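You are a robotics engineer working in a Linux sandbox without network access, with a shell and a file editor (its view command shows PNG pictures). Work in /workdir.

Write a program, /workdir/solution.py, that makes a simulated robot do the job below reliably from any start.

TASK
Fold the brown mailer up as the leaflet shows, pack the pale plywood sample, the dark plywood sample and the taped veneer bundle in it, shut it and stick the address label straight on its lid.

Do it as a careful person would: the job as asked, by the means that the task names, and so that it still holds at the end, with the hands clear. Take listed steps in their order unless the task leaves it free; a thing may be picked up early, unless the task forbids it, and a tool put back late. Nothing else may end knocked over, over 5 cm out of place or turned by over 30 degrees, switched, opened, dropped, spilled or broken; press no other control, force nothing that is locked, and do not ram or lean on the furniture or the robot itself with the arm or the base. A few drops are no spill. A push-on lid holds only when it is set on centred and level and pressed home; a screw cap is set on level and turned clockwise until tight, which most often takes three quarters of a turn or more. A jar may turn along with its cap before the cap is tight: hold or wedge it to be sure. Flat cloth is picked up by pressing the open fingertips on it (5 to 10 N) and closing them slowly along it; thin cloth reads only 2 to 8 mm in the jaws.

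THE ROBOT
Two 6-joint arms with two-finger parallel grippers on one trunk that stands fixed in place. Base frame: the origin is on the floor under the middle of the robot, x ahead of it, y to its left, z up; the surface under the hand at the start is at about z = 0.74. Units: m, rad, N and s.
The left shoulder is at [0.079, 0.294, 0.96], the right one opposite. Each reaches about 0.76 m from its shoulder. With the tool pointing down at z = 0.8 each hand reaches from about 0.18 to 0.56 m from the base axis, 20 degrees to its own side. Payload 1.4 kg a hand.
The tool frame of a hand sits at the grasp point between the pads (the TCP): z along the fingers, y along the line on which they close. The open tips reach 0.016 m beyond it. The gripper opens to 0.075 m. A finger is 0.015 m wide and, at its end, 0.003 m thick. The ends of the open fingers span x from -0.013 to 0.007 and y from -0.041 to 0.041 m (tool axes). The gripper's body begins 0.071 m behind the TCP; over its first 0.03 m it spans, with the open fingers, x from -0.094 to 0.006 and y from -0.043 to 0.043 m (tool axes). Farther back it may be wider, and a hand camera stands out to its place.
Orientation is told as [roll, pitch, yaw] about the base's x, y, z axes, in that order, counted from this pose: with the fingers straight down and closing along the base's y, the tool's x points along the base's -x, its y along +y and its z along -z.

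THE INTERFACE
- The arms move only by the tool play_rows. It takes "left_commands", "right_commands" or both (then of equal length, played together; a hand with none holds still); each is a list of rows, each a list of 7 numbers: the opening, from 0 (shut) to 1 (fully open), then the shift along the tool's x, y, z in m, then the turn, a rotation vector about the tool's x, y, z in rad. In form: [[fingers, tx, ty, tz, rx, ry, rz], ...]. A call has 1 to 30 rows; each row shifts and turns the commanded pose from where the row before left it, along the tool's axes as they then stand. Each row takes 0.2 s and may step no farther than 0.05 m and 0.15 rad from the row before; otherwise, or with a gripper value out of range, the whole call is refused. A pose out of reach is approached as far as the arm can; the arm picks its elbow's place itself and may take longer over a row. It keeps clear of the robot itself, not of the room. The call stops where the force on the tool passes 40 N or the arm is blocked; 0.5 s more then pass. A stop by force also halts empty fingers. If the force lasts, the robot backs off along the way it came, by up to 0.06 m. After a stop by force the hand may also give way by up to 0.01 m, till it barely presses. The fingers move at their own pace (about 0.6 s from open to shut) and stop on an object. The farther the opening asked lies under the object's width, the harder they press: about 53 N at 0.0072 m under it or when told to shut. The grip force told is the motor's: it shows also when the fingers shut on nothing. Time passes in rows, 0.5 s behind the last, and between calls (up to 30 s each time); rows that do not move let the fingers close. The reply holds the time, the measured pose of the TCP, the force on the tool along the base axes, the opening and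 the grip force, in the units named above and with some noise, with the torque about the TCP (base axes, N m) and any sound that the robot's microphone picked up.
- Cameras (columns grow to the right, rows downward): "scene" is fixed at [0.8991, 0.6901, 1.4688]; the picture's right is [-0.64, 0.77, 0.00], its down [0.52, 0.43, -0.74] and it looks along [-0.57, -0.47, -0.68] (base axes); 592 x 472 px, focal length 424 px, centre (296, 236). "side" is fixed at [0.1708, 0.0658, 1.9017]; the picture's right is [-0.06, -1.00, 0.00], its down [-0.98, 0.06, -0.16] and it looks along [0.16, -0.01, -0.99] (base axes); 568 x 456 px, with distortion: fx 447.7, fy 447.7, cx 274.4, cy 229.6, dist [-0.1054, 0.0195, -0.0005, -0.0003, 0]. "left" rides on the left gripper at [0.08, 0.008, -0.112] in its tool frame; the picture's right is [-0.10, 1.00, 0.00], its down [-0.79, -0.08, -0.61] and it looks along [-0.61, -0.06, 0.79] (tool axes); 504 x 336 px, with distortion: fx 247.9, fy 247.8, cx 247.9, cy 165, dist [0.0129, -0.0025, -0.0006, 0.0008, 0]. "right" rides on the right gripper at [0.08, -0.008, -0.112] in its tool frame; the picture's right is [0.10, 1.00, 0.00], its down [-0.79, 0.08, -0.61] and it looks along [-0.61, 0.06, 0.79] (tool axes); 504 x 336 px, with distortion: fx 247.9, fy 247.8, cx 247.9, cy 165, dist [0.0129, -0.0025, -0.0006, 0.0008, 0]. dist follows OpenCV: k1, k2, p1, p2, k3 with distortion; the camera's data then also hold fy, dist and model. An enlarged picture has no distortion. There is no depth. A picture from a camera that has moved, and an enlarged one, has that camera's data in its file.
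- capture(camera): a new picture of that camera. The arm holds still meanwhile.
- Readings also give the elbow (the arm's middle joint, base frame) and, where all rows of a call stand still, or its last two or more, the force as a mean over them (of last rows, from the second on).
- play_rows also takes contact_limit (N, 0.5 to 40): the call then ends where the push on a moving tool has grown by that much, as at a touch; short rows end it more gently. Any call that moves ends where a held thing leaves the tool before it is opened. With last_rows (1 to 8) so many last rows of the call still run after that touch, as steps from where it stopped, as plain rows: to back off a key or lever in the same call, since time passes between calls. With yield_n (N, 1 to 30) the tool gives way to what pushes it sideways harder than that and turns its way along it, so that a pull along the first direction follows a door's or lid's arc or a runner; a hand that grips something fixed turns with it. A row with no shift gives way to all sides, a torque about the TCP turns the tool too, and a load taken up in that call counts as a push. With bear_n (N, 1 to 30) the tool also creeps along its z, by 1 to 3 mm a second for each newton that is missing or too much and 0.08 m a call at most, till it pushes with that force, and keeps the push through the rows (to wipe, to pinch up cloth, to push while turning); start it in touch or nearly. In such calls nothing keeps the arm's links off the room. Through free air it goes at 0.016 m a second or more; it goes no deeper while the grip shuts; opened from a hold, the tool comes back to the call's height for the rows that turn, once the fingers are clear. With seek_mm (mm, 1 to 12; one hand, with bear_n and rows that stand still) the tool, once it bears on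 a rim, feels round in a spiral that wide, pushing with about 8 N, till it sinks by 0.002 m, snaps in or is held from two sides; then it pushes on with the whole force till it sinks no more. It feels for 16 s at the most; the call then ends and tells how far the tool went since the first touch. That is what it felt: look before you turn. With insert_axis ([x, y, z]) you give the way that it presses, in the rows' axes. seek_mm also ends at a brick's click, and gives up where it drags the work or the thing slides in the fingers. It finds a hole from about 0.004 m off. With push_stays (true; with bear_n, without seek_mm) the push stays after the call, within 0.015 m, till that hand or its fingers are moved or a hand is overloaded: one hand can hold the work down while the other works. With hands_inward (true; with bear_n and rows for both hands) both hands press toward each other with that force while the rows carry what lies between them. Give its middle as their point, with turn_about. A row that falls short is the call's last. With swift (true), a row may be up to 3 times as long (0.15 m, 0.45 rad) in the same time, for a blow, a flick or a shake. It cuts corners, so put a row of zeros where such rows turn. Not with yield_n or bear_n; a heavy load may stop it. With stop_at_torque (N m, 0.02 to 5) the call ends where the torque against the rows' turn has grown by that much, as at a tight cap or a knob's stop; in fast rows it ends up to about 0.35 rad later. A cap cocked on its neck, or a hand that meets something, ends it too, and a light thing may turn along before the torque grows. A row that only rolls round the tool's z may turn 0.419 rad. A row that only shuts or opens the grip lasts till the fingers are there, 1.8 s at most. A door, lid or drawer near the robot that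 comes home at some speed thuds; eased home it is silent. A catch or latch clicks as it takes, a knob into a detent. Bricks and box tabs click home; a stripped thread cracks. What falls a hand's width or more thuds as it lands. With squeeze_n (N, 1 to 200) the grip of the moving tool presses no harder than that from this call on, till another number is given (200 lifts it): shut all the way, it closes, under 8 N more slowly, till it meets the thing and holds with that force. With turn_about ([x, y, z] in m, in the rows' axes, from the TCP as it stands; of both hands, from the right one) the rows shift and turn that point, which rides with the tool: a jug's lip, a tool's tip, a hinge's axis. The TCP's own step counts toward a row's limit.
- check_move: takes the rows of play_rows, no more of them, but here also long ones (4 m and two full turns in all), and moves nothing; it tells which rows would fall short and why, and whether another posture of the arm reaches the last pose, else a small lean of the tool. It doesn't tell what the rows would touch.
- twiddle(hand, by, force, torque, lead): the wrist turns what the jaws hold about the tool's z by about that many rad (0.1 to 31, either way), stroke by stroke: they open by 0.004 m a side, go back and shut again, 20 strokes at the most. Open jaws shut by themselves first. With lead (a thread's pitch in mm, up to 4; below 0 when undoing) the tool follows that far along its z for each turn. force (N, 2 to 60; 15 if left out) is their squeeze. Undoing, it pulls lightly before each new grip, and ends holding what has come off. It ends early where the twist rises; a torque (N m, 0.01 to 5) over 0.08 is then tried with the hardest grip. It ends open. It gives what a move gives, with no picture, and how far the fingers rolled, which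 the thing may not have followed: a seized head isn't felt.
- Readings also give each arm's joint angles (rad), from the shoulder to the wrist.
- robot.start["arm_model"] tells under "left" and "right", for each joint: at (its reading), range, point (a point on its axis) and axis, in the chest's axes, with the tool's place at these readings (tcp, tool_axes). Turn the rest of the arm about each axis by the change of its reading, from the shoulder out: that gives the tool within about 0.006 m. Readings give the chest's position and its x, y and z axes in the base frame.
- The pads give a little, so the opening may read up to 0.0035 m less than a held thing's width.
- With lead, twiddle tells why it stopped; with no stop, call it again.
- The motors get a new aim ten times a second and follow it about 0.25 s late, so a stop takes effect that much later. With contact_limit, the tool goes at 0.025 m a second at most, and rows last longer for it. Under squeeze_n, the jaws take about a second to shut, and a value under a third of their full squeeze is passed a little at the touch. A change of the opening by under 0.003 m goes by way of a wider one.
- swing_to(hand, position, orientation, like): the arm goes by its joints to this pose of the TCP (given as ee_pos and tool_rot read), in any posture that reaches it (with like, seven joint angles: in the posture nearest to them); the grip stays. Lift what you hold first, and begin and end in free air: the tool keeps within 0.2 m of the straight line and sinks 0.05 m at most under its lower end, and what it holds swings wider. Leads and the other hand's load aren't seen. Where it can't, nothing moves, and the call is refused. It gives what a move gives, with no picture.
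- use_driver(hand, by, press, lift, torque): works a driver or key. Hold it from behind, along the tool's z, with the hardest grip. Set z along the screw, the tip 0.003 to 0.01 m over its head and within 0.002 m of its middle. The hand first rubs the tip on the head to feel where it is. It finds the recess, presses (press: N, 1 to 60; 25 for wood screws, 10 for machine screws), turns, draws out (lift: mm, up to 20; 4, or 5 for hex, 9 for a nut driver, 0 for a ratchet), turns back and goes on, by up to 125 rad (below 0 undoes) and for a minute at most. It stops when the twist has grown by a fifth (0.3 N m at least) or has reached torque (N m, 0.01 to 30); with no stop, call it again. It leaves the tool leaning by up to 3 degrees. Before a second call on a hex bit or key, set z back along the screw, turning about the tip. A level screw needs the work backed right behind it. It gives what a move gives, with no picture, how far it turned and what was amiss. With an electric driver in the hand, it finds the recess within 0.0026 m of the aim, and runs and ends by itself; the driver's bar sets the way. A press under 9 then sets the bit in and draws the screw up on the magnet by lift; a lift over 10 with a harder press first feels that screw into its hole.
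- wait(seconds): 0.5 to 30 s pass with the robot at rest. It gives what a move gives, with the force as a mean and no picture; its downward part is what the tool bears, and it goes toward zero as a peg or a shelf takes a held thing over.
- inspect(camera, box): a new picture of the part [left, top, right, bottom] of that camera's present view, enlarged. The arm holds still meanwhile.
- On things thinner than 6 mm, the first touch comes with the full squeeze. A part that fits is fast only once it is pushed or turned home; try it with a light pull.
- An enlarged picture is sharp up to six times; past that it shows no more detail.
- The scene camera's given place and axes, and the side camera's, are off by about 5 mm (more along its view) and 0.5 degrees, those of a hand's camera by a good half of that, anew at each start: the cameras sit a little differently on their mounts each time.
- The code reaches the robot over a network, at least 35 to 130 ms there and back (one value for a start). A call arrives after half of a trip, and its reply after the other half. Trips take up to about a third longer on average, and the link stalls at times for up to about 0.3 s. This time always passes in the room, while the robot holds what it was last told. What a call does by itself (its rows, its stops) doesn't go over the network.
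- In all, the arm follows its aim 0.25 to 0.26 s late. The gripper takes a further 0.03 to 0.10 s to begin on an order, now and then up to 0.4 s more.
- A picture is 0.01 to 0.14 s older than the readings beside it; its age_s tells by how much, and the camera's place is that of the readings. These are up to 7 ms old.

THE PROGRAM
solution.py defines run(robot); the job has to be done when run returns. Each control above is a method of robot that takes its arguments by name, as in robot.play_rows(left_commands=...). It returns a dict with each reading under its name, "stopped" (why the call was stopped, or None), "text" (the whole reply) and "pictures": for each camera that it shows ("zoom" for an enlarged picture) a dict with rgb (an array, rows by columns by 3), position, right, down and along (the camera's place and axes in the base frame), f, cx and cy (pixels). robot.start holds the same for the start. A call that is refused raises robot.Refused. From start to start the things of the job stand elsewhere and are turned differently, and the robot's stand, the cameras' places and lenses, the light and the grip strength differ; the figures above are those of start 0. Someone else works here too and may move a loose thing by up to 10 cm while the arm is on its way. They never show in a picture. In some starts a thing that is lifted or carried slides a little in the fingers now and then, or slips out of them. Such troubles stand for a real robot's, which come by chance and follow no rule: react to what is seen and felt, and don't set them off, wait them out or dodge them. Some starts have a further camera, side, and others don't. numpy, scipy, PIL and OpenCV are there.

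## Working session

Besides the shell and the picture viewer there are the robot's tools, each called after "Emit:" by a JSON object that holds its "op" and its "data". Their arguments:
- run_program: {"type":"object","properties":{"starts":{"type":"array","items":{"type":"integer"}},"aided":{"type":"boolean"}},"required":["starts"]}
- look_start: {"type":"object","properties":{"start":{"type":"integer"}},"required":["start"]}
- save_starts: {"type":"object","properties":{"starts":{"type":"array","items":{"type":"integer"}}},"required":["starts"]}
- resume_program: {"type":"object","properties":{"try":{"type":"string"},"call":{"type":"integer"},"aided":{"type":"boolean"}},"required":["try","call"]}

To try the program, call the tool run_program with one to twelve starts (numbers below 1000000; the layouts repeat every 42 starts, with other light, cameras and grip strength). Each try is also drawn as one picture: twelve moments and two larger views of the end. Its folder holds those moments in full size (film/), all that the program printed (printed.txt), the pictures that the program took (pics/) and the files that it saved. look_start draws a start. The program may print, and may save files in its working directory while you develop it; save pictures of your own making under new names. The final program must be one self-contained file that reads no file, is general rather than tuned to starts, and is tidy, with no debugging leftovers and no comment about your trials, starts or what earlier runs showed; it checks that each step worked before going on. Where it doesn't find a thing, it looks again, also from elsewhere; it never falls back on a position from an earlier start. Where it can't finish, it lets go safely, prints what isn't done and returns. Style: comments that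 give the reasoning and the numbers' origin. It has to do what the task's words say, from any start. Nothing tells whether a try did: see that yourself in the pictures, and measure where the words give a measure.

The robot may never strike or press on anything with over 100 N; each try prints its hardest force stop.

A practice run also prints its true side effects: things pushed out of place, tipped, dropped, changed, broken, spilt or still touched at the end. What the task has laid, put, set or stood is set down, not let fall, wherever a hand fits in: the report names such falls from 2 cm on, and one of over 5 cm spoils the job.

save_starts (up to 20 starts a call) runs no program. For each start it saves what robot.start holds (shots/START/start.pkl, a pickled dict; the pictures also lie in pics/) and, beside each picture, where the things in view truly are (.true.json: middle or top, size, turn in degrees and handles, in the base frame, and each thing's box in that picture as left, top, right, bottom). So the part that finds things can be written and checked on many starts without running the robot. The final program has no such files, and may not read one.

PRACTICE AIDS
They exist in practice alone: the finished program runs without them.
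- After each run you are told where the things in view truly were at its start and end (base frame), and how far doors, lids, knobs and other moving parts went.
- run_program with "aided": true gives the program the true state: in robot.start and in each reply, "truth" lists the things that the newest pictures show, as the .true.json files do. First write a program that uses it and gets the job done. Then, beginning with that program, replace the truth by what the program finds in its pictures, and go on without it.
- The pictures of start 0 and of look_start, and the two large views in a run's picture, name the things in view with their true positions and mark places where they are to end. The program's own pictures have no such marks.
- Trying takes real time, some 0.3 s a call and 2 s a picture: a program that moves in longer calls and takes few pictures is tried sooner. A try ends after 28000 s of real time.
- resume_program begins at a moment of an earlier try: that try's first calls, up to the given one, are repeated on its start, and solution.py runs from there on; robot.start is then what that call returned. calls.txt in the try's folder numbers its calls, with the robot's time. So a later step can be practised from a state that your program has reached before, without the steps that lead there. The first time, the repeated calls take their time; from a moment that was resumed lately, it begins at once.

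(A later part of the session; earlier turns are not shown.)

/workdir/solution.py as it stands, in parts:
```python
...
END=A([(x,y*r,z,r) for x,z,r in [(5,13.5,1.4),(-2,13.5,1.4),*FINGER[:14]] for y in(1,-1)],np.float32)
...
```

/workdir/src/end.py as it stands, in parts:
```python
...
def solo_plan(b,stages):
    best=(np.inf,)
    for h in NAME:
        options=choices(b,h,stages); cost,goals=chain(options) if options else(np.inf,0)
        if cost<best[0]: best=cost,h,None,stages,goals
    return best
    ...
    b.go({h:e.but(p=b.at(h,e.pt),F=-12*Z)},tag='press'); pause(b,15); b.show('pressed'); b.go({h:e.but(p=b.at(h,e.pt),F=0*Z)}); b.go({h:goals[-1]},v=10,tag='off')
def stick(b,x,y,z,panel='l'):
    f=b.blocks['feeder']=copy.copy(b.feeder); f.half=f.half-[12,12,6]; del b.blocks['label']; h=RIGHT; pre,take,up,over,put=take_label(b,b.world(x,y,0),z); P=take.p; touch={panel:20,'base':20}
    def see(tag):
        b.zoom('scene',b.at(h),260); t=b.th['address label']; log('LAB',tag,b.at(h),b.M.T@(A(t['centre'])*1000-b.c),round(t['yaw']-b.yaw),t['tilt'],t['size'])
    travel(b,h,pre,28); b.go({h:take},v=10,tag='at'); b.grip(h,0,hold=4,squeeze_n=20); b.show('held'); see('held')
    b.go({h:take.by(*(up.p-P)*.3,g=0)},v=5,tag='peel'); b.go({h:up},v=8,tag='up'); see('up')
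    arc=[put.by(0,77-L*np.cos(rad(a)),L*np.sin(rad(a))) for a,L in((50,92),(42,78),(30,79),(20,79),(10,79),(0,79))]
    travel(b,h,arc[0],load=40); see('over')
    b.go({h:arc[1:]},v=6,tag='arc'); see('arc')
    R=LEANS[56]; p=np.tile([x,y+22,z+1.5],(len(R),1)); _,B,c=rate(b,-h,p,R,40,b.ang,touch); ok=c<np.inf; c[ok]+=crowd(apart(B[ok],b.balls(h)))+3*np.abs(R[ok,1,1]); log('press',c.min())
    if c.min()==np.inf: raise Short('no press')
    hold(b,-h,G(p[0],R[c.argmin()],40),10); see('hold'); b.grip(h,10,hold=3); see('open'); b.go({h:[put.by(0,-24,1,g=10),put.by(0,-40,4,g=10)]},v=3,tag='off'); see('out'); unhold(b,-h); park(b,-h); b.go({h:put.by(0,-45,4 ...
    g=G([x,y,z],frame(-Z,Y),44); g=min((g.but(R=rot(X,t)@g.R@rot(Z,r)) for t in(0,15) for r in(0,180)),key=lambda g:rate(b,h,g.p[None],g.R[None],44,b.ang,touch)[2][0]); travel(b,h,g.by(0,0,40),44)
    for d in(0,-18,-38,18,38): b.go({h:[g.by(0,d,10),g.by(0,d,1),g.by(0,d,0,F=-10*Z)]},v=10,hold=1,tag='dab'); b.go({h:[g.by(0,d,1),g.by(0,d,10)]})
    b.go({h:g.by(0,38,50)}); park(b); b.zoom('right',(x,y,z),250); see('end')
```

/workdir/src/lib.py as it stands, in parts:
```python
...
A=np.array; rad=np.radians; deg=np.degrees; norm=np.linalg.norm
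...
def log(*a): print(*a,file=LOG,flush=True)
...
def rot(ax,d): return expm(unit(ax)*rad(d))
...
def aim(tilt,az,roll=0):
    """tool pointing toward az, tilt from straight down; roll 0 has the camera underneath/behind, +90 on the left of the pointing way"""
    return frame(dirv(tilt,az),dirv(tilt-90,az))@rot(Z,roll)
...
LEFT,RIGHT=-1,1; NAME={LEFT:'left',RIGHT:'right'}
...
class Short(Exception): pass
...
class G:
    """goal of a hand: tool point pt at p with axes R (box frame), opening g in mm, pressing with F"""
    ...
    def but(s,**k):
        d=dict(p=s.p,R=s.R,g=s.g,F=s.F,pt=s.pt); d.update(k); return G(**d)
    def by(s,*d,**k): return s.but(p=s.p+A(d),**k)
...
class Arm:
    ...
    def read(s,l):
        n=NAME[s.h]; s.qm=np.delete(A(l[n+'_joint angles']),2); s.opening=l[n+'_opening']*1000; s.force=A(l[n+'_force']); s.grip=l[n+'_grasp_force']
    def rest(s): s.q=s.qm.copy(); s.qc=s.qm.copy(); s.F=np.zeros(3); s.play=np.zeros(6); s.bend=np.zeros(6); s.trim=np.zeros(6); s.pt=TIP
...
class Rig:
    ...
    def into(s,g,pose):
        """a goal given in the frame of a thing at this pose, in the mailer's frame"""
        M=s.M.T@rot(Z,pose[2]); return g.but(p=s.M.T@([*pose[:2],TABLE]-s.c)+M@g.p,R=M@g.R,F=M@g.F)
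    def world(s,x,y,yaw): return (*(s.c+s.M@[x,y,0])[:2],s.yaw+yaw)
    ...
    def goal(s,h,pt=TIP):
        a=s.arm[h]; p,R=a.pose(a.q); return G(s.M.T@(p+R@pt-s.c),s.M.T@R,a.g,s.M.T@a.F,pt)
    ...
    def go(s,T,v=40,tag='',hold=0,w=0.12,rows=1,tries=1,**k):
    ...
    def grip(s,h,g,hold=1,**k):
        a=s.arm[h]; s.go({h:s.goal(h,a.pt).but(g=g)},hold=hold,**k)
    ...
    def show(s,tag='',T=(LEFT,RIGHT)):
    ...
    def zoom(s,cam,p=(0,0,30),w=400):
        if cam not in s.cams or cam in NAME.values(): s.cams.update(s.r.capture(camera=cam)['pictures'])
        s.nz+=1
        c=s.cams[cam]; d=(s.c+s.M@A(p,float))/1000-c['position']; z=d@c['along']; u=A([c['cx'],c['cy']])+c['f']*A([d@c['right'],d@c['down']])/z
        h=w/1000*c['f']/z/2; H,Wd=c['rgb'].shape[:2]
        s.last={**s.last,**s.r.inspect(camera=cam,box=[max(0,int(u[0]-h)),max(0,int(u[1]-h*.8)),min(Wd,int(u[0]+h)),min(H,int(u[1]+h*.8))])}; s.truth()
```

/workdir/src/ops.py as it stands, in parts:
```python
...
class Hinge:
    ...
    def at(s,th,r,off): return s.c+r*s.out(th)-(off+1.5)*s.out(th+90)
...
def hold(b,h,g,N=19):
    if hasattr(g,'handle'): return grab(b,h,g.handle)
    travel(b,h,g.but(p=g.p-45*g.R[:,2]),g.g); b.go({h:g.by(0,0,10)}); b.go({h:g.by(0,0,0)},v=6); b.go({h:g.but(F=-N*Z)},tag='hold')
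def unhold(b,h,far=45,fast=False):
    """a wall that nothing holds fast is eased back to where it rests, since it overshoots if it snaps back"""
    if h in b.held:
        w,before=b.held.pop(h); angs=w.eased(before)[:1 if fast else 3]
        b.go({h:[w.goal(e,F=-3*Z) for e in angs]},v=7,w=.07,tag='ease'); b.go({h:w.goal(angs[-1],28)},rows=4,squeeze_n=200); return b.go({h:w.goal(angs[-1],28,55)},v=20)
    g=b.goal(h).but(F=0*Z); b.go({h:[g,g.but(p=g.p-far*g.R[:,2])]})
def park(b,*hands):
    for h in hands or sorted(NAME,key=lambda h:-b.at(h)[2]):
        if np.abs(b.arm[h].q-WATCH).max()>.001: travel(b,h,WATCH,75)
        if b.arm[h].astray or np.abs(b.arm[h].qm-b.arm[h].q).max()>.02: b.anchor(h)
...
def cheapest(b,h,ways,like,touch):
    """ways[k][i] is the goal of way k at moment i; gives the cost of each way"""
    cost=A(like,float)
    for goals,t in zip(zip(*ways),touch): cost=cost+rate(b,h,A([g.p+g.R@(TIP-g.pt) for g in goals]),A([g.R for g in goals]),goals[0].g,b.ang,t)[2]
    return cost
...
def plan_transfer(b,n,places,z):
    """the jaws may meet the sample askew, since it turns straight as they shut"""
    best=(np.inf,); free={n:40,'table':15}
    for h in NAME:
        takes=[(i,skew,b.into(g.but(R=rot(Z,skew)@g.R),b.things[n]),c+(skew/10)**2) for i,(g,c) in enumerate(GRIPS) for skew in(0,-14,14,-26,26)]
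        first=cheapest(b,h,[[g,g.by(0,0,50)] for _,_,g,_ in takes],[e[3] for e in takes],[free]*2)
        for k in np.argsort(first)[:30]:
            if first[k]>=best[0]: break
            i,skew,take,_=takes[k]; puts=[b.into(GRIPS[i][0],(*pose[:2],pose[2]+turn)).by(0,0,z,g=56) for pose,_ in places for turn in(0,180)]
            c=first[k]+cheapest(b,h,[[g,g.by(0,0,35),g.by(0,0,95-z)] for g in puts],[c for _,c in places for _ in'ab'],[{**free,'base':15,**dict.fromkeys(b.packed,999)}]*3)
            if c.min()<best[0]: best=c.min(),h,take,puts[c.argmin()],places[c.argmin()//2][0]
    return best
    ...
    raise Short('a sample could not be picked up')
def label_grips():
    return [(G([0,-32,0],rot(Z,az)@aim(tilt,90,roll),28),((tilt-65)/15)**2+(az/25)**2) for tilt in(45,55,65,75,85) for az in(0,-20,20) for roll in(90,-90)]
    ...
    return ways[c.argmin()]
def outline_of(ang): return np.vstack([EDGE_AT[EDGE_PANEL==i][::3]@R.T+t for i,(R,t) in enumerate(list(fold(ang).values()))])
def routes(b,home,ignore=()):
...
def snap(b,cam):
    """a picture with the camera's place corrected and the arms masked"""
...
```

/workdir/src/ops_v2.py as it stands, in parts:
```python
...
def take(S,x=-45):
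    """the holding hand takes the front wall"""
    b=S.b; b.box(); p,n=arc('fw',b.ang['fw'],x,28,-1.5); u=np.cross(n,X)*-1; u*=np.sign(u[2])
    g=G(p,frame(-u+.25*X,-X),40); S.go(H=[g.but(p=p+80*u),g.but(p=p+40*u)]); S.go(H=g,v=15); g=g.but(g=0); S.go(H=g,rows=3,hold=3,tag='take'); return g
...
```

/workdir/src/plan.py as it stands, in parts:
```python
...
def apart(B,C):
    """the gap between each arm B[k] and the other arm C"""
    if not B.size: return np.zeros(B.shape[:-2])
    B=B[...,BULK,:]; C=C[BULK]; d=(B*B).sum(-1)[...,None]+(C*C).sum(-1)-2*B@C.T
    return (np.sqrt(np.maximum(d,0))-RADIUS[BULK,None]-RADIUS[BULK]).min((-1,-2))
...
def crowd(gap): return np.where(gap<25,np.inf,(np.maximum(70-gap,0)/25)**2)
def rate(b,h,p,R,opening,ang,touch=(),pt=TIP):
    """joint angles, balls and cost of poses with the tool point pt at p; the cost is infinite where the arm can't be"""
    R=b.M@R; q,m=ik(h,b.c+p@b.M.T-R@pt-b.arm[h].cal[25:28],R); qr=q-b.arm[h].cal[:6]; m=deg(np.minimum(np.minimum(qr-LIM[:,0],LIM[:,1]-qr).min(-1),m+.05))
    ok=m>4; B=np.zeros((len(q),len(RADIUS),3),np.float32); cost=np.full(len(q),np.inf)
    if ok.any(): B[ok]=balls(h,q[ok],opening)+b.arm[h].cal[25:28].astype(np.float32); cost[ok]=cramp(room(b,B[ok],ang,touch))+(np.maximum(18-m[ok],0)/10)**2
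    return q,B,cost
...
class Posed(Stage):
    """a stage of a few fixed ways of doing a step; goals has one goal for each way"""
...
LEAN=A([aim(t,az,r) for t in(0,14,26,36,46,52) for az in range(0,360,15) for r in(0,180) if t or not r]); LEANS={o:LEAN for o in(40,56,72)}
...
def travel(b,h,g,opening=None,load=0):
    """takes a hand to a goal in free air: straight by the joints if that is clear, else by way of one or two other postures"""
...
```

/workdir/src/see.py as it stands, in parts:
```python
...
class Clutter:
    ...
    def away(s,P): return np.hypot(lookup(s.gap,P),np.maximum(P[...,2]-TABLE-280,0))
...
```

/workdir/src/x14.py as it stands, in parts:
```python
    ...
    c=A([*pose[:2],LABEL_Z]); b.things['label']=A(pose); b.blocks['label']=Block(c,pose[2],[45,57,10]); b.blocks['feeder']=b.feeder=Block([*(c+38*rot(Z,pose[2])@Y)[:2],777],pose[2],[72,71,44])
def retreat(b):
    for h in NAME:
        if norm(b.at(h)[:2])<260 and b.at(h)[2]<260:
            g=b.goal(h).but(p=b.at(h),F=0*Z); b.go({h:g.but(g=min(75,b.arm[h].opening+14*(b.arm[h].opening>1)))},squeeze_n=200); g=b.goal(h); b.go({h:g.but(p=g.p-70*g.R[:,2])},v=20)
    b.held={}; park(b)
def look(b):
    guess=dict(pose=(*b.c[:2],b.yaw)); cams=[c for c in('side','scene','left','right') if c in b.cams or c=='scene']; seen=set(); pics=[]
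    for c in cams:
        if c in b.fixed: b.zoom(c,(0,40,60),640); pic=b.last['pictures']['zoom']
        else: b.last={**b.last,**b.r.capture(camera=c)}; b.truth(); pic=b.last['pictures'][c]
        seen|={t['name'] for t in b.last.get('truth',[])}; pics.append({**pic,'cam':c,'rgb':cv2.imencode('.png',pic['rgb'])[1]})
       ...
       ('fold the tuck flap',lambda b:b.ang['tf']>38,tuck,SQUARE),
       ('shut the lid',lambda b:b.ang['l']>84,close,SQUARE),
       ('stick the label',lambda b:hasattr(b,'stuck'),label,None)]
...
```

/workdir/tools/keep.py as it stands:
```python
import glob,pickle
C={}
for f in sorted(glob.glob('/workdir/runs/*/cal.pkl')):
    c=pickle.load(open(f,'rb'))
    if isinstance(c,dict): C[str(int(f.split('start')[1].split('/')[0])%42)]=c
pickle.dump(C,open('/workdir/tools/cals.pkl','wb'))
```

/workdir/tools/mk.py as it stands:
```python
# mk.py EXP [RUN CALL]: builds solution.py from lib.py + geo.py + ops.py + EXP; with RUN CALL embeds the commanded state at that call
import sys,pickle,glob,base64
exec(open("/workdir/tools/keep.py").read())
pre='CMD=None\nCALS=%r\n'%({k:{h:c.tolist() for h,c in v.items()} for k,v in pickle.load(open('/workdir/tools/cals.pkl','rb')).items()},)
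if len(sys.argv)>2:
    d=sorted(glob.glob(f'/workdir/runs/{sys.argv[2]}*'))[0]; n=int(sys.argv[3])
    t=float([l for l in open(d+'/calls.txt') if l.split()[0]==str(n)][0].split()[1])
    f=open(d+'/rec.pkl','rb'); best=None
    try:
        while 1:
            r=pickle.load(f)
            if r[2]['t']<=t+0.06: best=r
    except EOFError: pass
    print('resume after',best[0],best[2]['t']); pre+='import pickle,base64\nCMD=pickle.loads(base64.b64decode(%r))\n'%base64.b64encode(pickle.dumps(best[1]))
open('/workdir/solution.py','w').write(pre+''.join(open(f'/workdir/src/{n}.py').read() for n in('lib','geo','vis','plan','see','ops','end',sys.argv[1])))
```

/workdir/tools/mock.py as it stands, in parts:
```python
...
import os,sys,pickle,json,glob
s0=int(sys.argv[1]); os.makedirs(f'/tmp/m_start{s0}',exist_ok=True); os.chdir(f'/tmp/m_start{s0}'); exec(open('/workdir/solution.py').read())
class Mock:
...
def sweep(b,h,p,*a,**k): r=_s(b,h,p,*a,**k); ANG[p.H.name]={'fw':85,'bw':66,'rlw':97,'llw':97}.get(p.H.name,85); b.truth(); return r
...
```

```bash
cd /workdir; cat src/vis.py src/see.py
```

```text
# ---- pictures ----
CARD=3.
SLOTS=[[(sx*95.4,sy*20),(sx*99.8,sy*20),(sx*99.8,sy*45.5),(sx*95.4,sy*45.5)] for sx in(1,-1) for sy in(1,-1)]
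def inside(poly,P):
    a=A(poly,float); b=np.roll(a,-1,0); d=b-a; y=P[:,1:2]
    return (((a[:,1]>y)!=(b[:,1]>y))&(P[:,0:1]<a[:,0]+(y-a[:,1])*d[:,0]/np.where(d[:,1]==0,1e-9,d[:,1]))).sum(1)%2==1
def on_card(P): return np.any([inside(p[3],P) for p in PANELS.values()],0)&~np.any([inside(s,P) for s in SLOTS],0)
def outline(step=5):
    """points along each panel's border: panel number, place, outward normal, and whether a crease runs there"""
    rows=[]
    for i,(n,(_,_,_,poly)) in enumerate(PANELS.items()):
        for ring in [poly]+(SLOTS if n=='base' else []):
            for a,b in zip(A(ring,float),np.roll(A(ring,float),-1,0)):
                L=norm(b-a)
                if L<3: continue
                k=max(1,int(L/step)); P=a+(b-a)*((np.arange(k)+.5)/k)[:,None]; o=A([b[1]-a[1],a[0]-b[0]])/L
                if inside(ring,P[:1]+.3*o)[0]==(ring is poly): o=-o
                rows.append(np.c_[np.full(k,i),P,np.tile(o,(k,1)),on_card(P+1.2*o)])
    r=np.vstack(rows); return r[:,0].astype(int),np.c_[r[:,1:3],0*r[:,0]],np.c_[r[:,3:5],0*r[:,0]],r[:,5]>0
EDGE_PANEL,EDGE_AT,EDGE_OUT,EDGE_CREASE=outline()
GREEN=A([98,123,100.])
class View:
    def __init__(s,pic):
        rgb=pic['rgb'].astype(np.float32); s.p=A(pic['position'])*1000; s.R=frame(pic['along'],pic['right'])
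        s.f=A([pic['f'],pic.get('fy',pic['f'])]); s.c=A([pic['cx'],pic['cy']]); s.k=pic.get('dist',np.zeros(5))
        c=rgb[::4,::4].reshape(-1,3); c=c[(c[:,1]>1.1*c[:,0])&(c[:,1]>1.05*c[:,2])&(c[:,1]>45)]
        s.rgb=rgb*(GREEN/np.median(c,0) if len(c)>150 else np.ones(3)).astype(np.float32); s.soft=cv2.GaussianBlur(s.rgb,(0,0),.7)
        s.spread=np.r_[[rad(.5)]*3,5,5,5]
    def pixel(s,P,pose=None):
        R,p=pose or (s.R,s.p); d=(P-p)@R; z=np.maximum(d[...,2],5); x,y=np.clip(d[...,0]/z,-1.6,1.6),np.clip(d[...,1]/z,-1.6,1.6); r=x*x+y*y; k=s.k; g=1+k[0]*r+k[1]*r*r
        return np.stack([x*g+2*k[2]*x*y+k[3]*(r+2*x*x),y*g+k[2]*(r+2*y*y)+2*k[3]*x*y],-1)*s.f+s.c
    def sample(s,U,im=None): return cv2.remap(s.soft if im is None else im,U[...,0].astype(np.float32),U[...,1].astype(np.float32),cv2.INTER_LINEAR,borderMode=cv2.BORDER_REPLICATE)
    def within(s,U,m=3): h,w=s.rgb.shape[:2]; return (U[...,0]>m)&(U[...,0]<w-1-m)&(U[...,1]>m)&(U[...,1]<h-1-m)
    def shows(s,P,U): return s.within(U)&((P-s.p)@s.R[:,2]>.55*norm(P-s.p,axis=-1))&(s.sample(U[None] if U.ndim==2 else U,s.open).reshape(U.shape[:-1])>0)
    def moved(s,x): return expm(x[:3])@s.R,s.p+x[3:]
    def across(s,U,n,L):
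        """colours on lines across edge points U, in half pixels: offsets, the fall of red there, and the colours 3 px before and behind"""
        o=np.arange(-L-3,L+3.1,.5); W=U[:,None]+o[:,None]*n[:,None]; C=s.sample(W)
        return o[6:-6],C[:,4:-8]-C[:,8:-4],C[:,:-12],C[:,12:],s.within(W[:,6:-6])
def warmth(c): return (c[...,0]-c[...,1])/(c.sum(-1)+30)
def yellowness(c): return (c[...,0]-c[...,2])/(c.sum(-1)+30)
def is_card(c): return (warmth(c)>.01)&(yellowness(c)>.065)&(c[...,0]>70)
def is_table(c): return (warmth(c)<-.04)&(c[...,1]>1.08*c[...,2])
def normals(v,P,T,out,pose):
    U=v.pixel(P,pose); t=v.pixel(P+T,pose)-U; n=t[:,::-1]*[1,-1]/np.maximum(norm(t,axis=1),1e-6)[:,None]
    return U,n*np.sign(((v.pixel(P+out,pose)-U)*n).sum(1))[:,None]
def peaks(o,g,ok,L,least):
    """where on each line the step g is strongest, nearer ones preferred, and which lines have a step at all"""
    sc=np.where(ok,g,0)*np.exp(-.5*(o/L)**2); j=np.clip(sc.argmax(1),1,len(o)-2); i=np.arange(len(j)); a,b,c=g[i,j-1],g[i,j],g[i,j+1]
    return o[j]+.5*np.clip(.5*(a-c)/np.minimum(a-2*b+c,-1e-6),-1,1),sc[i,j]>least
def settle(res,x,prior,scale,rounds=4):
    """robust least squares; prior is the information on x about 0. Gives x, the residuals and the information that they add"""
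    step=1e-3/np.sqrt(np.diag(prior)); r=res(x); J=np.stack([(res(x+e*h)-r)/h for e,h in zip(np.eye(len(x)),step)],1); dx=0*x
    for _ in range(rounds):
        w=.25/(1+((r+J@dx)/scale)**2)**1.5/scale**2; H=J.T@(J*w[:,None]); dx=-np.linalg.solve(H+prior,J.T@(w*r)+prior@x)
    return x+dx,r+J@dx,H
def placed(pose): return rot(Z,pose[2]),A([pose[0],pose[1],TABLE])
def flat_edges(v,P,O,pose,L):
    U,n=normals(v,P,np.cross(Z,O),O,pose); o,fall,a,b,ok=v.across(U,n,L)
    d,good=peaks(o,fall[...,0]/(a[...,0]+20),ok&is_card(a)&(is_table(b)|(is_card(b)&(L<5))),L,.06)
    return good,(U+d[:,None]*n)[good],n[good]
def sight(v,pose,prior,L=32):
    """where the camera must be to see the flat blank as it does: the change of its pose, the information on that, and the edge points that fit"""
    M,c=placed(pose); P=(EDGE_AT[~EDGE_CREASE]+CARD*Z)@M.T+c; O=EDGE_OUT[~EDGE_CREASE]@M.T; x=np.zeros(6)
    for l in[l for l in(32,32,24,16,10,6,4,3,3) if l<=L]:
        good,E,n=flat_edges(v,P,O,v.moved(x),l)
        x,r,H=settle(lambda x:((v.pixel(P[good],v.moved(x))-E)*n).sum(1),x,prior,max(.5,l/4))
    return x,H,int((abs(r)<.7).sum())
def find_flat(views):
    """pose of the flat blank: its shape is slid and turned over the pictures laid on the table, then fitted to the edges"""
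    px=5; g=np.stack(np.meshgrid(np.arange(-100,1000,px),np.arange(-650,650,px),[TABLE],indexing='ij'),-1)[:,:,0]; votes=0
    for v in views: U=v.pixel(g); c=v.sample(U); votes=votes+(is_card(c)*1.-is_table(c))*(v.within(U)&((g-v.p)@v.R[:,2]>50))
    t=np.stack(np.meshgrid(*[np.arange(-350,351,px)]*2,indexing='ij'),-1); shape=on_card(t.reshape(-1,2)*1.).reshape(t.shape[:2]).astype(np.float32)
    shape=2*shape-cv2.dilate(shape,np.ones((13,13))); mid=len(t)//2; best=[]
    for yaw in range(0,360,3):
        m=cv2.matchTemplate(np.clip(votes,-1,1).astype(np.float32),cv2.warpAffine(shape,cv2.getRotationMatrix2D((mid,mid),yaw,1),shape.shape),cv2.TM_CCORR)
        i,j=np.unravel_index(m.argmax(),m.shape); best.append((m.max()/np.abs(shape).sum(),*g[i+mid,j+mid,:2],(yaw+270)%360-270))
    score,*pose=max(best); pose=A(pose,float); x=np.zeros(3+6*len(views)); prior=np.diag(1/np.concatenate([[20,20,5]]+[v.spread for v in views])**2)
    def points(x): M,c=placed(pose+x[:3]); return (EDGE_AT[~EDGE_CREASE]+CARD*Z)@M.T+c,EDGE_OUT[~EDGE_CREASE]@M.T
    for L in(24,16,10,6,4,3):
        found=[flat_edges(v,*points(x),v.moved(d),L) for v,d in zip(views,x[3:].reshape(-1,6))]
        def res(x): P=points(x)[0]; return np.concatenate([((v.pixel(P[k],v.moved(d))-E)*n).sum(1) for v,d,(k,E,n) in zip(views,x[3:].reshape(-1,6),found)])
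        x,r,_=settle(res,x,prior,max(.5,L/4))
    return pose+x[:3],score,int((abs(r)<.7).sum())
def finger_outline():
    """points, directions and outward sides of the open fingers' outline as the hand's camera sees it (tool frame)"""
    rows=[]
    for s in(1,-1):
        face=[(x,37.5*s,z) for x,z in((5.5,14.1),(-2.7,14.5),(-6.7,11.5),(-15.2,2),(-26,-14.2),(-36,-29.6))]
        back=[(7.5,(37.5+t)*s,z) for t,z in((1.6,14.6),(3.7,5.6),(5.3,-4.4),(7.2,-14.4),(13.6,-29.4),(19.9,-44.4))]
        for line,out in((face,(0,-s,0)),(back,(0,s,0)),([(6.9,39.4*s,13.8),(6.9,38.2*s,13.8)],(1,0,1))):
            rows+=[np.r_[a+(b-a)*u,unit(b-a),out] for a,b in zip(A(line),A(line)[1:]) for u in(.125,.375,.625,.875)]
    return np.split(A(rows),3,1)
FINGER_AT,FINGER_DIR,FINGER_OUT=finger_outline()
def seat(v,h):
    """how the camera sits on its mount, from the open fingers' outline, and the information on that"""
    Rm,pm=mount(h); pose=lambda x:(expm(x[:3])@Rm,pm+x[3:]); x=np.zeros(6)
    for L in(16,10,6,3,3):
        U,n=normals(v,FINGER_AT,FINGER_DIR,FINGER_OUT,pose(x)); o,fall,a,b,_=v.across(U,n,L)
        d,good=peaks(o,-fall.mean(-1),(is_card(b)|is_table(b))&(b.max(-1)>1.4*a.max(-1)),L,7); E=(U+d[:,None]*n)[good]
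        x,r,H=settle(lambda x:((v.pixel(FINGER_AT[good],pose(x))-E)*n[good]).sum(1),x,np.diag(1/SPREAD[28:]**2),max(.7,L/4))
    return x,H,int((abs(r)<.7).sum())
def read_joints(v,h): Rm,pm=mount(h); R=v.R@Rm.T; return ik(h,v.p-R@pm,R)[0]
def camera_slopes(h,q,play,cal):
    """the camera's true pose, and how it turns and shifts with each hidden error"""
    R,p=true_camera(h,q,play,cal); step=[true_camera(h,q,play,cal+e*1e-3) for e in np.diag(SPREAD)]
    return R,p,np.stack([np.r_[logm(a@R.T),b-p]/1e-3 for a,b in step],1)
def learn(arm,v,pose):
    """one picture of the flat blank improves the arm's hidden errors (a Kalman step, in units of their spread); False if it doesn't fit"""
    v.R,v.p,J=camera_slopes(arm.h,v.q,v.play,arm.cal); noise=np.diag(np.r_[[.001]*3,[.3]*3]**2); C=J@arm.doubt@J.T+noise
    x,H,n=sight(v,pose,np.linalg.inv(C)); odd=x@np.linalg.solve(C,x); log('  learn',n,round(odd),deg(x[:3]),x[3:])
    if n<60 or odd>40: return False
    R,p=v.moved(x); W=np.linalg.inv(np.eye(6)+H@noise)@H; x=np.linalg.solve(H+1e-9*np.linalg.inv(C),(H+np.linalg.inv(C))@x); info=np.linalg.inv(arm.doubt)+J.T@W@J; g=J.T@W@x
    m,Hm,k=seat(v,arm.h)
    if k>50: D=np.diag(SPREAD)[28:]; info=info+D.T@Hm@D/4; g=g+D.T@Hm@(m-arm.cal[28:])/4
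    arm.doubt=np.linalg.inv(info); arm.cal=arm.cal+SPREAD*(arm.doubt@g); v.R,v.p=R,p
    return True
AWAY=A([-.2,.2,1.3,1.5,1.57,0]); WATCH=ik(RIGHT,A([275.,-262,1020])-aim(30,60)@TIP,aim(30,60))[0]
LOOKS=A([[-.1,.35,1.84,1.1,1.04,-.32],[.07,-.38,2.24,.76,1.08,-.61],[.34,-.22,2.79,-.41,1.3,-1.46],[1.01,.29,2.25,-.19,2,-1.45],[.68,.45,1.86,.32,1.86,-1.55],
         [.74,.98,.82,1.1,1.25,-1.14],[1.03,.49,1.62,1.25,2.02,-.27],[.96,.95,.82,1.37,1.92,1.13],[.28,.27,2.29,-.13,1.18,1.81]])
# ---- the things on the table ----
CELL=5; GRID=np.stack(np.meshgrid(np.arange(100,1000,CELL),np.arange(-750,751,CELL),[0.],indexing='ij'),-1)[:,:,0]
LIMBS=np.split(np.arange(len(RADIUS)+2),np.cumsum([len(FINGER),len(FINGER),12,3,3,len(MOTOR),len(FOREARM)]))
def mask_arms(v,postures):
    """marks the pixels that the arms may cover, limb by limb"""
    v.open=np.ones(v.rgb.shape[:2],np.uint8); ring=A([[np.cos(a),np.sin(a)] for a in rad(np.arange(0,360,30))])@v.R[:,:2].T
    for h,(q,opening,shift) in postures.items():
        B=np.r_[balls(h,q,opening),fk(h,q)[2][1:3]]+shift; far=norm(B-v.p,axis=1); r=np.r_[RADIUS,55,55]+np.minimum(.05*far,16)
        for limb in LIMBS:
            k=limb[((B[limb]-v.p)@v.R[:,2]>r[limb])&(far[limb]>60)]
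            if len(k): cv2.fillConvexPoly(v.open,cv2.convexHull(v.pixel(B[k,None]+r[k,None,None]*ring).reshape(-1,2).astype(np.int32)),0)
def laid_out(views,z,*tests):
    """for each test of colour, the share of the views in which a cell at height z passes it; sharper views count more"""
    total=0; weight=1e-9
    for v in views:
        P=GRID+z*Z; U=v.pixel(P); c=v.sample(U); w=v.shows(P,U)*(v.p[2]-z)/norm(P-v.p,axis=-1)**2; total=total+A([t(c) for t in tests])*w; weight=weight+w
    return (total/weight).astype(np.float32)
def rectangle(half,centre=(0,0)):
    t=np.stack(np.meshgrid(*[np.arange(-120,121,CELL)]*2,indexing='ij'),-1); return (np.abs(t-centre)<=half).all(-1).astype(np.float32)
def match(layers,yaws):
    """the best score at each cell, and its yaw, of templates laid over their maps"""
    turned=lambda t,a:cv2.warpAffine(t,cv2.getRotationMatrix2D((len(t)//2,len(t)//2),float(a),1),t.shape)/np.abs(t).sum()
    scores=A([sum(cv2.filter2D(m,-1,turned(t,a),borderType=cv2.BORDER_CONSTANT) for m,t in layers) for a in yaws]); return scores.max(0),A(yaws)[scores.argmax(0)]
def footprint(b,grow=0):
    """the cells that the mailer covers, seen from above"""
    m=np.zeros(GRID.shape[:2],np.uint8)
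    for n,(R,t) in fold(b.ang).items():
        P=(A([[x,y,0] for x,y in PANELS[n][3]])@R.T+t)@b.M.T+b.c; cv2.fillPoly(m,[np.round((P-GRID[0,0])[:,1::-1]/CELL).astype(np.int32)],1)
    return cv2.distanceTransform(1-m,cv2.DIST_L2,5)*CELL<=grow
def is_wood(c): return (warmth(c)>-.005)&(yellowness(c)>.05)
def is_white(c): return (c.min(-1)>125)&(np.abs(yellowness(c))<.05)
def is_dark(c): return (c.max(-1)<125)&(warmth(c)>-.035)&(yellowness(c)<.03)
SAMPLE=A([50,24,9.]); LABEL=A([33,45,0.]); LABEL_Z=815.
def fit_block(views,pose,half,z,inner,outer,step,reach=(12,8,5,3,3)):
    """fits a block's outline to the pictures. Gives its pose and the share of its outline that was found"""
    corners=A([[x,y,u] for x in(-1,1) for y in(-1,1) for u in(-1,1)])*half; at=lambda x,P:P@rot(Z,pose[2]+x[2]).T+[pose[0]+x[0],pose[1]+x[1],z]; x=np.zeros(3); u=np.linspace(.12,.88,12)[:,None,None]
    for L in reach:
        found=[]; tried=1e-9
        for v in views:
            a=corners[cv2.convexHull(v.pixel(at(x,corners)).astype(np.float32),returnPoints=False)[:,0]]; d=np.roll(a,-1,0)-a; k=norm(d,axis=1)>30; P=(a[k]+u*d[k]).reshape(-1,3); T=np.tile(d[k]/50,(len(u),1))
            U,n=normals(v,at(x,P),at(x,T)-at(x,0*T),at(x,P/50)-at(x,0*P),None); o,fall,c,e,ok=v.across(U,n,L); shown=v.shows(at(x,P),U)
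            off,good=peaks(o,step(fall,c),ok&inner(c)&outer(e),L,.04); good&=shown; found.append((v,P[good],(U+off[:,None]*n)[good],n[good])); tried+=shown.sum()
        x,r,_=settle(lambda x:np.concatenate([((v.pixel(at(x,P))-E)*n).sum(1) for v,P,E,n in found]),x,np.diag(1/A([25,25,20.])**2),max(.7,L/4))
    return pose+x,(np.abs(r)<1.5).sum()/max(tried,24)
def greening(fall,c): return (fall[...,0]-fall[...,1]+.3*np.abs(fall[...,0]))/(c.mean(-1)+20)
def find_samples(views,mailer):
    """poses of the wooden blocks that lie free on the table, the surer ones first"""
    wood,table=laid_out(views,TABLE+9,is_wood,is_table); wood[mailer]=0; table[mailer]=.7; inside=rectangle((50,22)); ring=rectangle((72,47))-rectangle((57,32))
    score,yaw=match([(wood-table,inside),(table-wood,ring)],range(0,180,6)); score[mailer]=0; found=[]
    while score.max()>1:
        i=np.unravel_index(score.argmax(),score.shape); found.append((A([*GRID[i][:2],yaw[i]]),score[i])); score[norm(GRID-GRID[i],axis=-1)<50]=0
    return found
def fit_sample(views,pose): return fit_block(views,pose,SAMPLE,TABLE+9,is_wood,is_table,greening)
def find_label(views):
    """the white label lies on the dark feeder, which reaches out behind it"""
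    white,dark=laid_out(views,LABEL_Z,is_white,is_dark); score,yaw=match([(white-.5*dark,rectangle((30,42))),(dark-white,rectangle((55,52),(0,38))*(1-rectangle((38,50))))],range(-270,90,5))
    i=np.unravel_index(score.argmax(),score.shape); return A([*GRID[i][:2],yaw[i]]),score[i]
def fit_label(views,pose): return fit_block(views,pose,LABEL,LABEL_Z,lambda c:c.min(-1)>110,lambda c:~is_white(c),lambda fall,c:fall[...,2]/(c[...,2]+20),(8,5,3,3))
class Clutter:
    """whatever hides the table and is nothing known; it is taken to be as high as the leaflet's stand"""
    def __init__(s,views,known):
        bare=np.any([laid_out([v],TABLE,is_table)[0]>.5 for v in views],0); s.table=cv2.morphologyEx((bare|known).astype(np.uint8),cv2.MORPH_CLOSE,np.ones((3,3)))
        inner=cv2.morphologyEx(s.table,cv2.MORPH_OPEN,np.ones((9,9))); i,j=(np.flatnonzero(inner.sum(k)>25) for k in(1,0)); top=np.zeros_like(inner); top[i[0]:,j[0]+3:j[-1]-2]=1
        solid=cv2.morphologyEx((1-s.table)*top,cv2.MORPH_OPEN,np.ones((7,7)))*(GRID[...,0]>430); s.gap=cv2.distanceTransform(1-solid.astype(np.uint8),cv2.DIST_L2,5)*CELL
    def away(s,P): return np.hypot(lookup(s.gap,P),np.maximum(P[...,2]-TABLE-280,0))
def lookup(m,P): return m[tuple(np.clip(((P[...,k]-GRID[0,0,k])/CELL+.5).astype(int),0,m.shape[k]-1) for k in(0,1))]
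```

```bash
cd /workdir; sed -i "s/,\*\*dict.fromkeys(b.packed,999)//" src/x14.py src/ops.py; grep -c "fromkeys" src/x14.py src/ops.py; export OMP_NUM_THREADS=1; python3 tools/mk.py x14; (SHOW=FAIL,RETRY,END python3 tools/mock.py 1 2>&1 | tail -8) & (SHOW=FAIL,RETRY,END python3 tools/mock.py 13 2>&1 | tail -8); wait
```

```text
src/x14.py:0
src/ops.py:0
start 13 time 965 cpu 58
RETRY no press
RETRY no press
RETRY no press
END [1, 1, 1, 1, 0, 1, 1, 1, 1, 1, 1, 1, 1, 1, 1, 1, 1, 1, 3, 3]

start 1 time 910 cpu 62
RETRY no press
RETRY no press
RETRY no press
END [1, 1, 1, 1, 0, 1, 1, 1, 1, 1, 1, 1, 1, 1, 1, 1, 1, 1, 3, 3]
```

```bash
cd /workdir; sed -i "s/('shut the lid',lambda b:b.ang\['l'\]>84,close,SQUARE)/('shut the lid',lambda b:b.ang['l']>84,lambda b:close(b),SQUARE)/" src/x14.py; export OMP_NUM_THREADS=1; python3 tools/mk.py x14; (for s in 20 26; do SHOW=FAIL,RETRY,END python3 tools/mock.py $s 2>&1 | tail -8; done) & (for s in 33 40; do SHOW=FAIL,RETRY,END python3 tools/mock.py $s 2>&1 | tail -8; done); wait
```

```text
Traceback (most recent call last):
  File "/workdir/tools/mock.py", line 59, in <module>
    m=Mock(); t0=time.time(); run(m); print('start',s0,'time',round(m.t),'cpu',round(time.time()-t0)); print(''.join(l[:170].rstrip()+'\n' for l in open('log.txt') if l.startswith(tuple(os.environ.get('SHOW','FAIL,RETRY,END,plan,transfer,label').split(',')))))
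                              ~~~^^^
  File "<string>", line 1155, in run
  File "<string>", line 1081, in retreat
  File "<string>", line 123, in go
Short:  1 ik -5 leg 0 [28. 75. 14. 91. 90. 49.]
start 40 time 435 cpu 47
RETRY the arms find no way
RETRY the arms find no way
RETRY the arms find no way
FAIL [1, 1, 1, 1, 0, 1, 1, 1, 3, 0, 0, 0, 0, 0, 0, 0, 0, 0, 0, 0]

start 20 time 256 cpu 129
RETRY the arms find no way
RETRY the arms find no way
RETRY the arms find no way
FAIL [1, 1, 1, 3, 0, 0, 0, 0, 0, 0, 0, 0, 0, 0, 0, 0, 0, 0, 0, 0]

Traceback (most recent call last):
  File "/workdir/tools/mock.py", line 59, in <module>
    m=Mock(); t0=time.time(); run(m); print('start',s0,'time',round(m.t),'cpu',round(time.time()-t0)); print(''.join(l[:170].rstrip()+'\n' for l in open('log.txt') if l.startswith(tuple(os.environ.get('SHOW','FAIL,RETRY,END,plan,transfer,label').split(',')))))
                              ~~~^^^
  File "<string>", line 1155, in run
  File "<string>", line 1081, in retreat
  File "<string>", line 123, in go
Short:  1 ik -7 leg 0 [36. 71. 14. 95. 90. 39.]
```

```bash
cd /tmp; for s in 20 26 33 40; do echo == $s; grep -E "^(STEP|ANG|RETRY|FAIL|END|plan|cost|transfer|label|press)" m_start$s/log.txt | cut -c1-150 | tail -22; done
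```

```text
== 20
STEP raise the front wall 173.5
cost 11.382404746011414
plan fw 11.4 left -68 hold [-22.   44.    4.5] [-0.4 -0.4 -0.8] 72
ANG 209.2 [ 349.  174. -119.]
STEP fold a back ear 209.2
cost 0.47016917914152145
plan rbe 0.5 right 146.0 hold fw/-32,98/0/1 [ 0.  -0.2 -1. ] 3
ANG 256.1 [ 349.  174. -119.]
STEP raise the back wall 256.1
cost inf
RETRY the arms find no way
ANG 256.1 [ 349.  174. -119.]
STEP raise the back wall 256.1
cost inf
RETRY the arms find no way
ANG 256.1 [ 349.  174. -119.]
STEP raise the back wall 256.1
cost inf
RETRY the arms find no way
ANG 256.1 [ 349.  174. -119.]
FAIL [1, 1, 1, 3, 0, 0, 0, 0, 0, 0, 0, 0, 0, 0, 0, 0, 0, 0, 0, 0]
ANG 256.1 [ 349.  174. -119.]
== 26
cost 8.660057001113891
transfer third 5.8 right [ 321. -379.   32.] [-0.3  0.4 -0.9] [30.   4.   9.3]
ANG 709.3 [409.  25. -93.]
STEP pack 709.3
cost 4.32
transfer second 1.4 left [400. 410.   0.] [-0.   0.6 -0.8] [ 0.   4.  27.9]
ANG 729.9 [409.  25. -93.]
STEP fold the tuck flap 729.9
cost 7.960001205689262
plan twist tf 8.0 right [{'tf': 95, 'l': -8}, {'l': 0, 'tf': 54.0}] [ 30.   61.5 202. ] [-0.5 -0.  -0.9] [ 0.9 -0.  -0.5] None
ANG 751.4 [409.  25. -93.]
STEP shut the lid 751.4
cost 2.5564630084671074
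plan close 2.6 left [  0.   51.8 177.1] [ 0.5  0.1 -0.9] [56, 56, 59, 61, 54, 46, 47, 46, 45, 45, 43, 75, 75, 75, 75, 75, 75]
press 771.1 L[-1 -16 71] d[0 0 0] F[1 0 0] o75 
pressed 771.1 L[-1 -16 71] d[0 0 0] F[1 0 0] o75 R[294 -120 279] d[0 0 0] F[0 0 0] o75 
ANG 776.4 [409.  25. -93.]
STEP stick the label 776.4
cost 0
label 0.6400258915312589 [ 0.3  0.9 -0.4]
press 1.24661824972915
RETRY dab 1 ik -5 leg 0 [35. 77. 14. 89. 90. 38.]
== 33
cost 9.398385472297669
transfer third 5.8 right [ 499. -497.   51.] [-0.4  0.1 -0.9] [30.   4.   9.3]
ANG 613.7 [ 448.   -4. -111.]
STEP pack 613.7
cost 4.32
transfer first 1.4 left [400. 390.   0.] [-0.2  0.5 -0.8] [ 0.   4.  27.9]
ANG 632.7 [ 448.   -4. -111.]
STEP fold the tuck flap 632.7
cost 4.340997022909996
plan twist tf 4.3 right [{'tf': 95, 'l': -8}, {'l': 0, 'tf': 54.0}] [ 36.   61.5 203. ] [-0.6 -0.  -0.8] [ 0.8 -0.  -0.6] None
ANG 653.6 [ 448.   -4. -111.]
STEP shut the lid 653.6
cost 2.0480994623964137
plan close 2.0 right [  0.   53.  169.6] [-0.5  0.  -0.9] [56, 56, 59, 61, 55, 47, 49, 48, 47, 47, 45, 75, 75, 75, 75, 75, 75]
press 673.5 R[1 -15 71] d[0 0 0] F[0 0 -1] o75 
pressed 673.5 L[-186 -258 279] d[0 0 0] F[0 0 0] o75 R[1 -15 71] d[0 0 0] F[0 0 -1] o75 
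ANG 678.6 [ 448.   -4. -111.]
STEP stick the label 678.6
cost 0
label 0.0 [-0.1  0.9 -0.4]
press 2.9490336611965877
RETRY  1 ik -10 leg 0 [28. 73. 14. 93. 90. 49.]
== 40
STEP fold ear rfe 372.7
cost 2.2637072466799206
plan rfe 2.3 right 150 hold fw/-32,98/40/-1 [ 0.6  0.  -0.8] 3
ANG 403.8 [ 387.   81. -106.]
STEP fold ear lfe 403.8
cost 0.1388617448610603
plan lfe 0.1 left -150 hold fw/32,98/10/1 [-0.2  0.1 -1. ] 3
ANG 435.3 [ 387.   81. -106.]
STEP raise side r 435.3
cost inf
RETRY the arms find no way
ANG 435.3 [ 387.   81. -106.]
STEP raise side r 435.3
cost inf
RETRY the arms find no way
ANG 435.3 [ 387.   81. -106.]
STEP raise side r 435.3
cost inf
RETRY the arms find no way
ANG 435.3 [ 387.   81. -106.]
FAIL [1, 1, 1, 1, 0, 1, 1, 1, 3, 0, 0, 0, 0, 0, 0, 0, 0, 0, 0, 0]
ANG 435.3 [ 387.   81. -106.]
```

```bash
cd /workdir; python3 - <<'E'
import re
s=open('src/end.py').read()
i=s.index('def stick(')
s=s[:i]+'''def plan_label(b,x,y,z):
    """the right hand takes the label by its free end, nearly level; the left one will pin its far end to the lid"""
    ways=[]; like=[]; touch={'l':20}
    for tilt in(45,55,65,75,85):
        for az in(0,-20,20):
            for roll in(90,-90):
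                g=G([0,-32,0],rot(Z,az)@aim(tilt,90,roll),28); take=b.into(g,b.things['label']).by(0,0,LABEL_Z-TABLE); put=b.into(g,b.world(x,y,0)).by(0,0,z+3,g=0); back=-take.R[:,2]*[1,1,0]
                ways.append([take.by(*35*back),take,take.by(*30*back+50*Z,g=0),put.by(0,18,70),put.by(0,-45,40),put]); like.append(((tilt-65)/15)**2+(az/25)**2)
    c=cheapest(b,RIGHT,ways,like,[{'feeder':20}]*3+[touch]*3); p=np.tile([x,y+22,z+1.5],(len(LEAN),1)); _,B,pins=rate(b,LEFT,p,LEAN,40,b.ang,touch); pins+=3*np.abs(LEAN[:,1,1])+4*(1+LEAN[:,2,2]); best=np.inf,
    for k in np.argsort(c)[:8]:
        if c[k]>=best[0]: break
        put=ways[k][-1]; total=c[k]+pins+crowd(apart(B,rate(b,RIGHT,put.p[None],put.R[None],0,b.ang,touch)[1][0]))
        if total.min()<best[0]: best=total.min(),ways[k],G(p[0],LEAN[total.argmin()],40)
    return best
def smooth(b,x,y,z):
    """the parted finger tips press the label on, from its middle toward its ends"""
    Rs=[R for R in LEAN if R[2,2]<-.8 and abs(R[0,1])>.9]; rows=(0,-18,-38,18,38); stage=lambda d,up:Posed([G([x,y+d,z+up],R,44) for R in Rs],b.ang,{'l':20},A([6*(1+R[2,2])+20*abs(R[2,1]) for R in Rs]))
    cost,h,*rest=*solo_plan(b,[stage(0,40),stage(-38,1),stage(38,1)]),None
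    if not h: raise Short('no hand can press the label on')
    g=rest[2][0].by(0,0,-40); log('plan smooth',cost,NAME[h],g.R[:,2]); park(b,-h); travel(b,h,g.by(0,0,40),44)
    for d in rows: b.go({h:[g.by(0,d,10),g.by(0,d,1),g.by(0,d,0,F=-10*Z)]},v=10,hold=1,tag='dab'); b.go({h:[g.by(0,d,1),g.by(0,d,10)]})
    b.go({h:g.by(0,0,45)})
def stick(b,x,y,z):
    f=b.blocks['feeder']=copy.copy(b.feeder); f.half=f.half-[12,12,6]; b.blocks.pop('label',0); h=RIGHT; plan=plan_label(b,x,y,z)
    if len(plan)==1: raise Short('no hand can bring the label to the lid')
    cost,(pre,take,up,_,away,put),pin=plan; log('plan label',round(cost,1),take.R[:,2],pin.R[:,2])
    def see(tag):
        b.zoom('scene',b.at(h),260); t=b.th['address label']; log('LAB',tag,b.at(h),b.M.T@(A(t['centre'])*1000-b.c),round(t['yaw']-b.yaw),t['tilt'],t['size'])
    travel(b,h,pre,28); b.go({h:take},v=10,tag='at'); b.grip(h,0,hold=4,squeeze_n=20); b.show('held'); see('held')
    b.go({h:take.by(*(up.p-take.p)*.3,g=0)},v=5,tag='peel'); b.go({h:up},v=8,tag='up'); see('up'); snap(b,'right')
    arc=[put.by(0,77-L*np.cos(rad(a)),L*np.sin(rad(a))) for a,L in((50,92),(42,78),(30,79),(20,79),(10,79),(0,79))]
    travel(b,h,arc[0],load=40); see('over'); snap(b,'right'); snap(b,'left')
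    b.go({h:arc[1:]},v=6,tag='arc'); see('arc')
    hold(b,-h,pin,10); see('hold'); b.grip(h,10,hold=3); b.go({h:[put.by(0,-24,1,g=10),put.by(0,-40,4,g=10)]},v=3,tag='off'); see('out'); unhold(b,-h); park(b,-h); b.go({h:away.but(g=40)},tag='off')
    smooth(b,x,y,z); park(b); b.zoom('right',(x,y,z),250); see('end')
'''
open('src/end.py','w').write(s)
s=open('src/ops.py').read()
i=s.index('def label_grips'); j=s.index('def outline_of')
s=s[:i]+s[j:]
open('src/ops.py','w').write(s)
s=open('src/x14.py').read()
i=s.index('def retreat'); j=s.index('def look')
s=s[:i]+'''def retreat(b):
    """after a step has gone wrong, each hand near the mailer stops pressing, lets go and draws back along its fingers"""
    for h in NAME:
        if norm(b.at(h)[:2])>300 or b.at(h)[2]>260: continue
        a=b.arm[h]; g=b.goal(h).but(p=b.at(h),F=0*Z,g=min(75,a.opening+14*(a.opening>1)))
        for e,k in((g,dict(squeeze_n=200)),(g.but(p=g.p-70*g.R[:,2]),dict(v=20))):
            try: b.go({h:e},**k)
            except Short: pass
    b.held={}; park(b)
'''+s[j:]
open('src/x14.py','w').write(s)
E
export OMP_NUM_THREADS=1; python3 tools/mk.py x14; (for s in 26 7; do SHOW=FAIL,RETRY,END,"plan label","plan smooth" python3 tools/mock.py $s 2>&1 | tail -8; done) & (for s in 33 37; do SHOW=FAIL,RETRY,END,"plan label","plan smooth" python3 tools/mock.py $s 2>&1 | tail -8; done); wait
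```

```text
start 33 time 739 cpu 45
plan label 4.1 [-0.1  0.9 -0.4] [-0.1  0.2 -1. ]
plan smooth 0.4901144119539678 right [ 0.  0. -1.]
END [1, 1, 1, 1, 0, 1, 1, 1, 1, 1, 1, 1, 1, 1, 1, 1, 1, 1, 1, 1]

start 26 time 839 cpu 62
plan label 6.8 [-0.   0.7 -0.7] [ 0.2 -0.2 -1. ]
plan smooth 0.5346769270320635 left [ 0.1  0.2 -1. ]
END [1, 1, 1, 1, 0, 1, 1, 1, 1, 1, 1, 1, 1, 1, 1, 1, 1, 1, 1, 1]

start 7 time 796 cpu 41
plan label 7.5 [-0.1  0.7 -0.7] [ 0.  0. -1.]
plan smooth 0.0 left [ 0.  0. -1.]
END [1, 1, 1, 1, 0, 1, 1, 1, 1, 1, 1, 1, 1, 1, 1, 1, 1, 1, 1, 1]

start 37 time 790 cpu 93
plan label 5.6 [-0.2  0.7 -0.7] [ 0.  0. -1.]
plan smooth 0.5346769270320635 left [ 0.1  0.2 -1. ]
END [1, 1, 1, 1, 1, 0, 1, 1, 1, 1, 1, 1, 1, 1, 1, 1, 1, 1, 1, 1]
```

```bash
cd /workdir; sed -i "s#exec(open('/workdir/solution.py').read())#exec(open(os.environ.get('SOL','/workdir/solution.py')).read())#" tools/mock.py; cat > tools/sweep.sh <<'E'
#!/bin/bash
# mock of many layouts in the background: sweep.sh JOBS layouts...
export OMP_NUM_THREADS=1 SOL=/tmp/sweep_sol.py SHOW=FAIL,RETRY,END; cp /workdir/solution.py $SOL; J=$1; shift; mkdir -p /tmp/sweep
printf "%s\n" "$@" | xargs -P $J -I{} sh -c 'nice -n 19 python3 /workdir/tools/mock.py {} > /tmp/sweep/{}.txt 2>&1'
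E
chmod +x tools/sweep.sh; (nohup tools/sweep.sh 1 $(seq 0 41) >/dev/null 2>&1 &)
```

```text
(no output)
```

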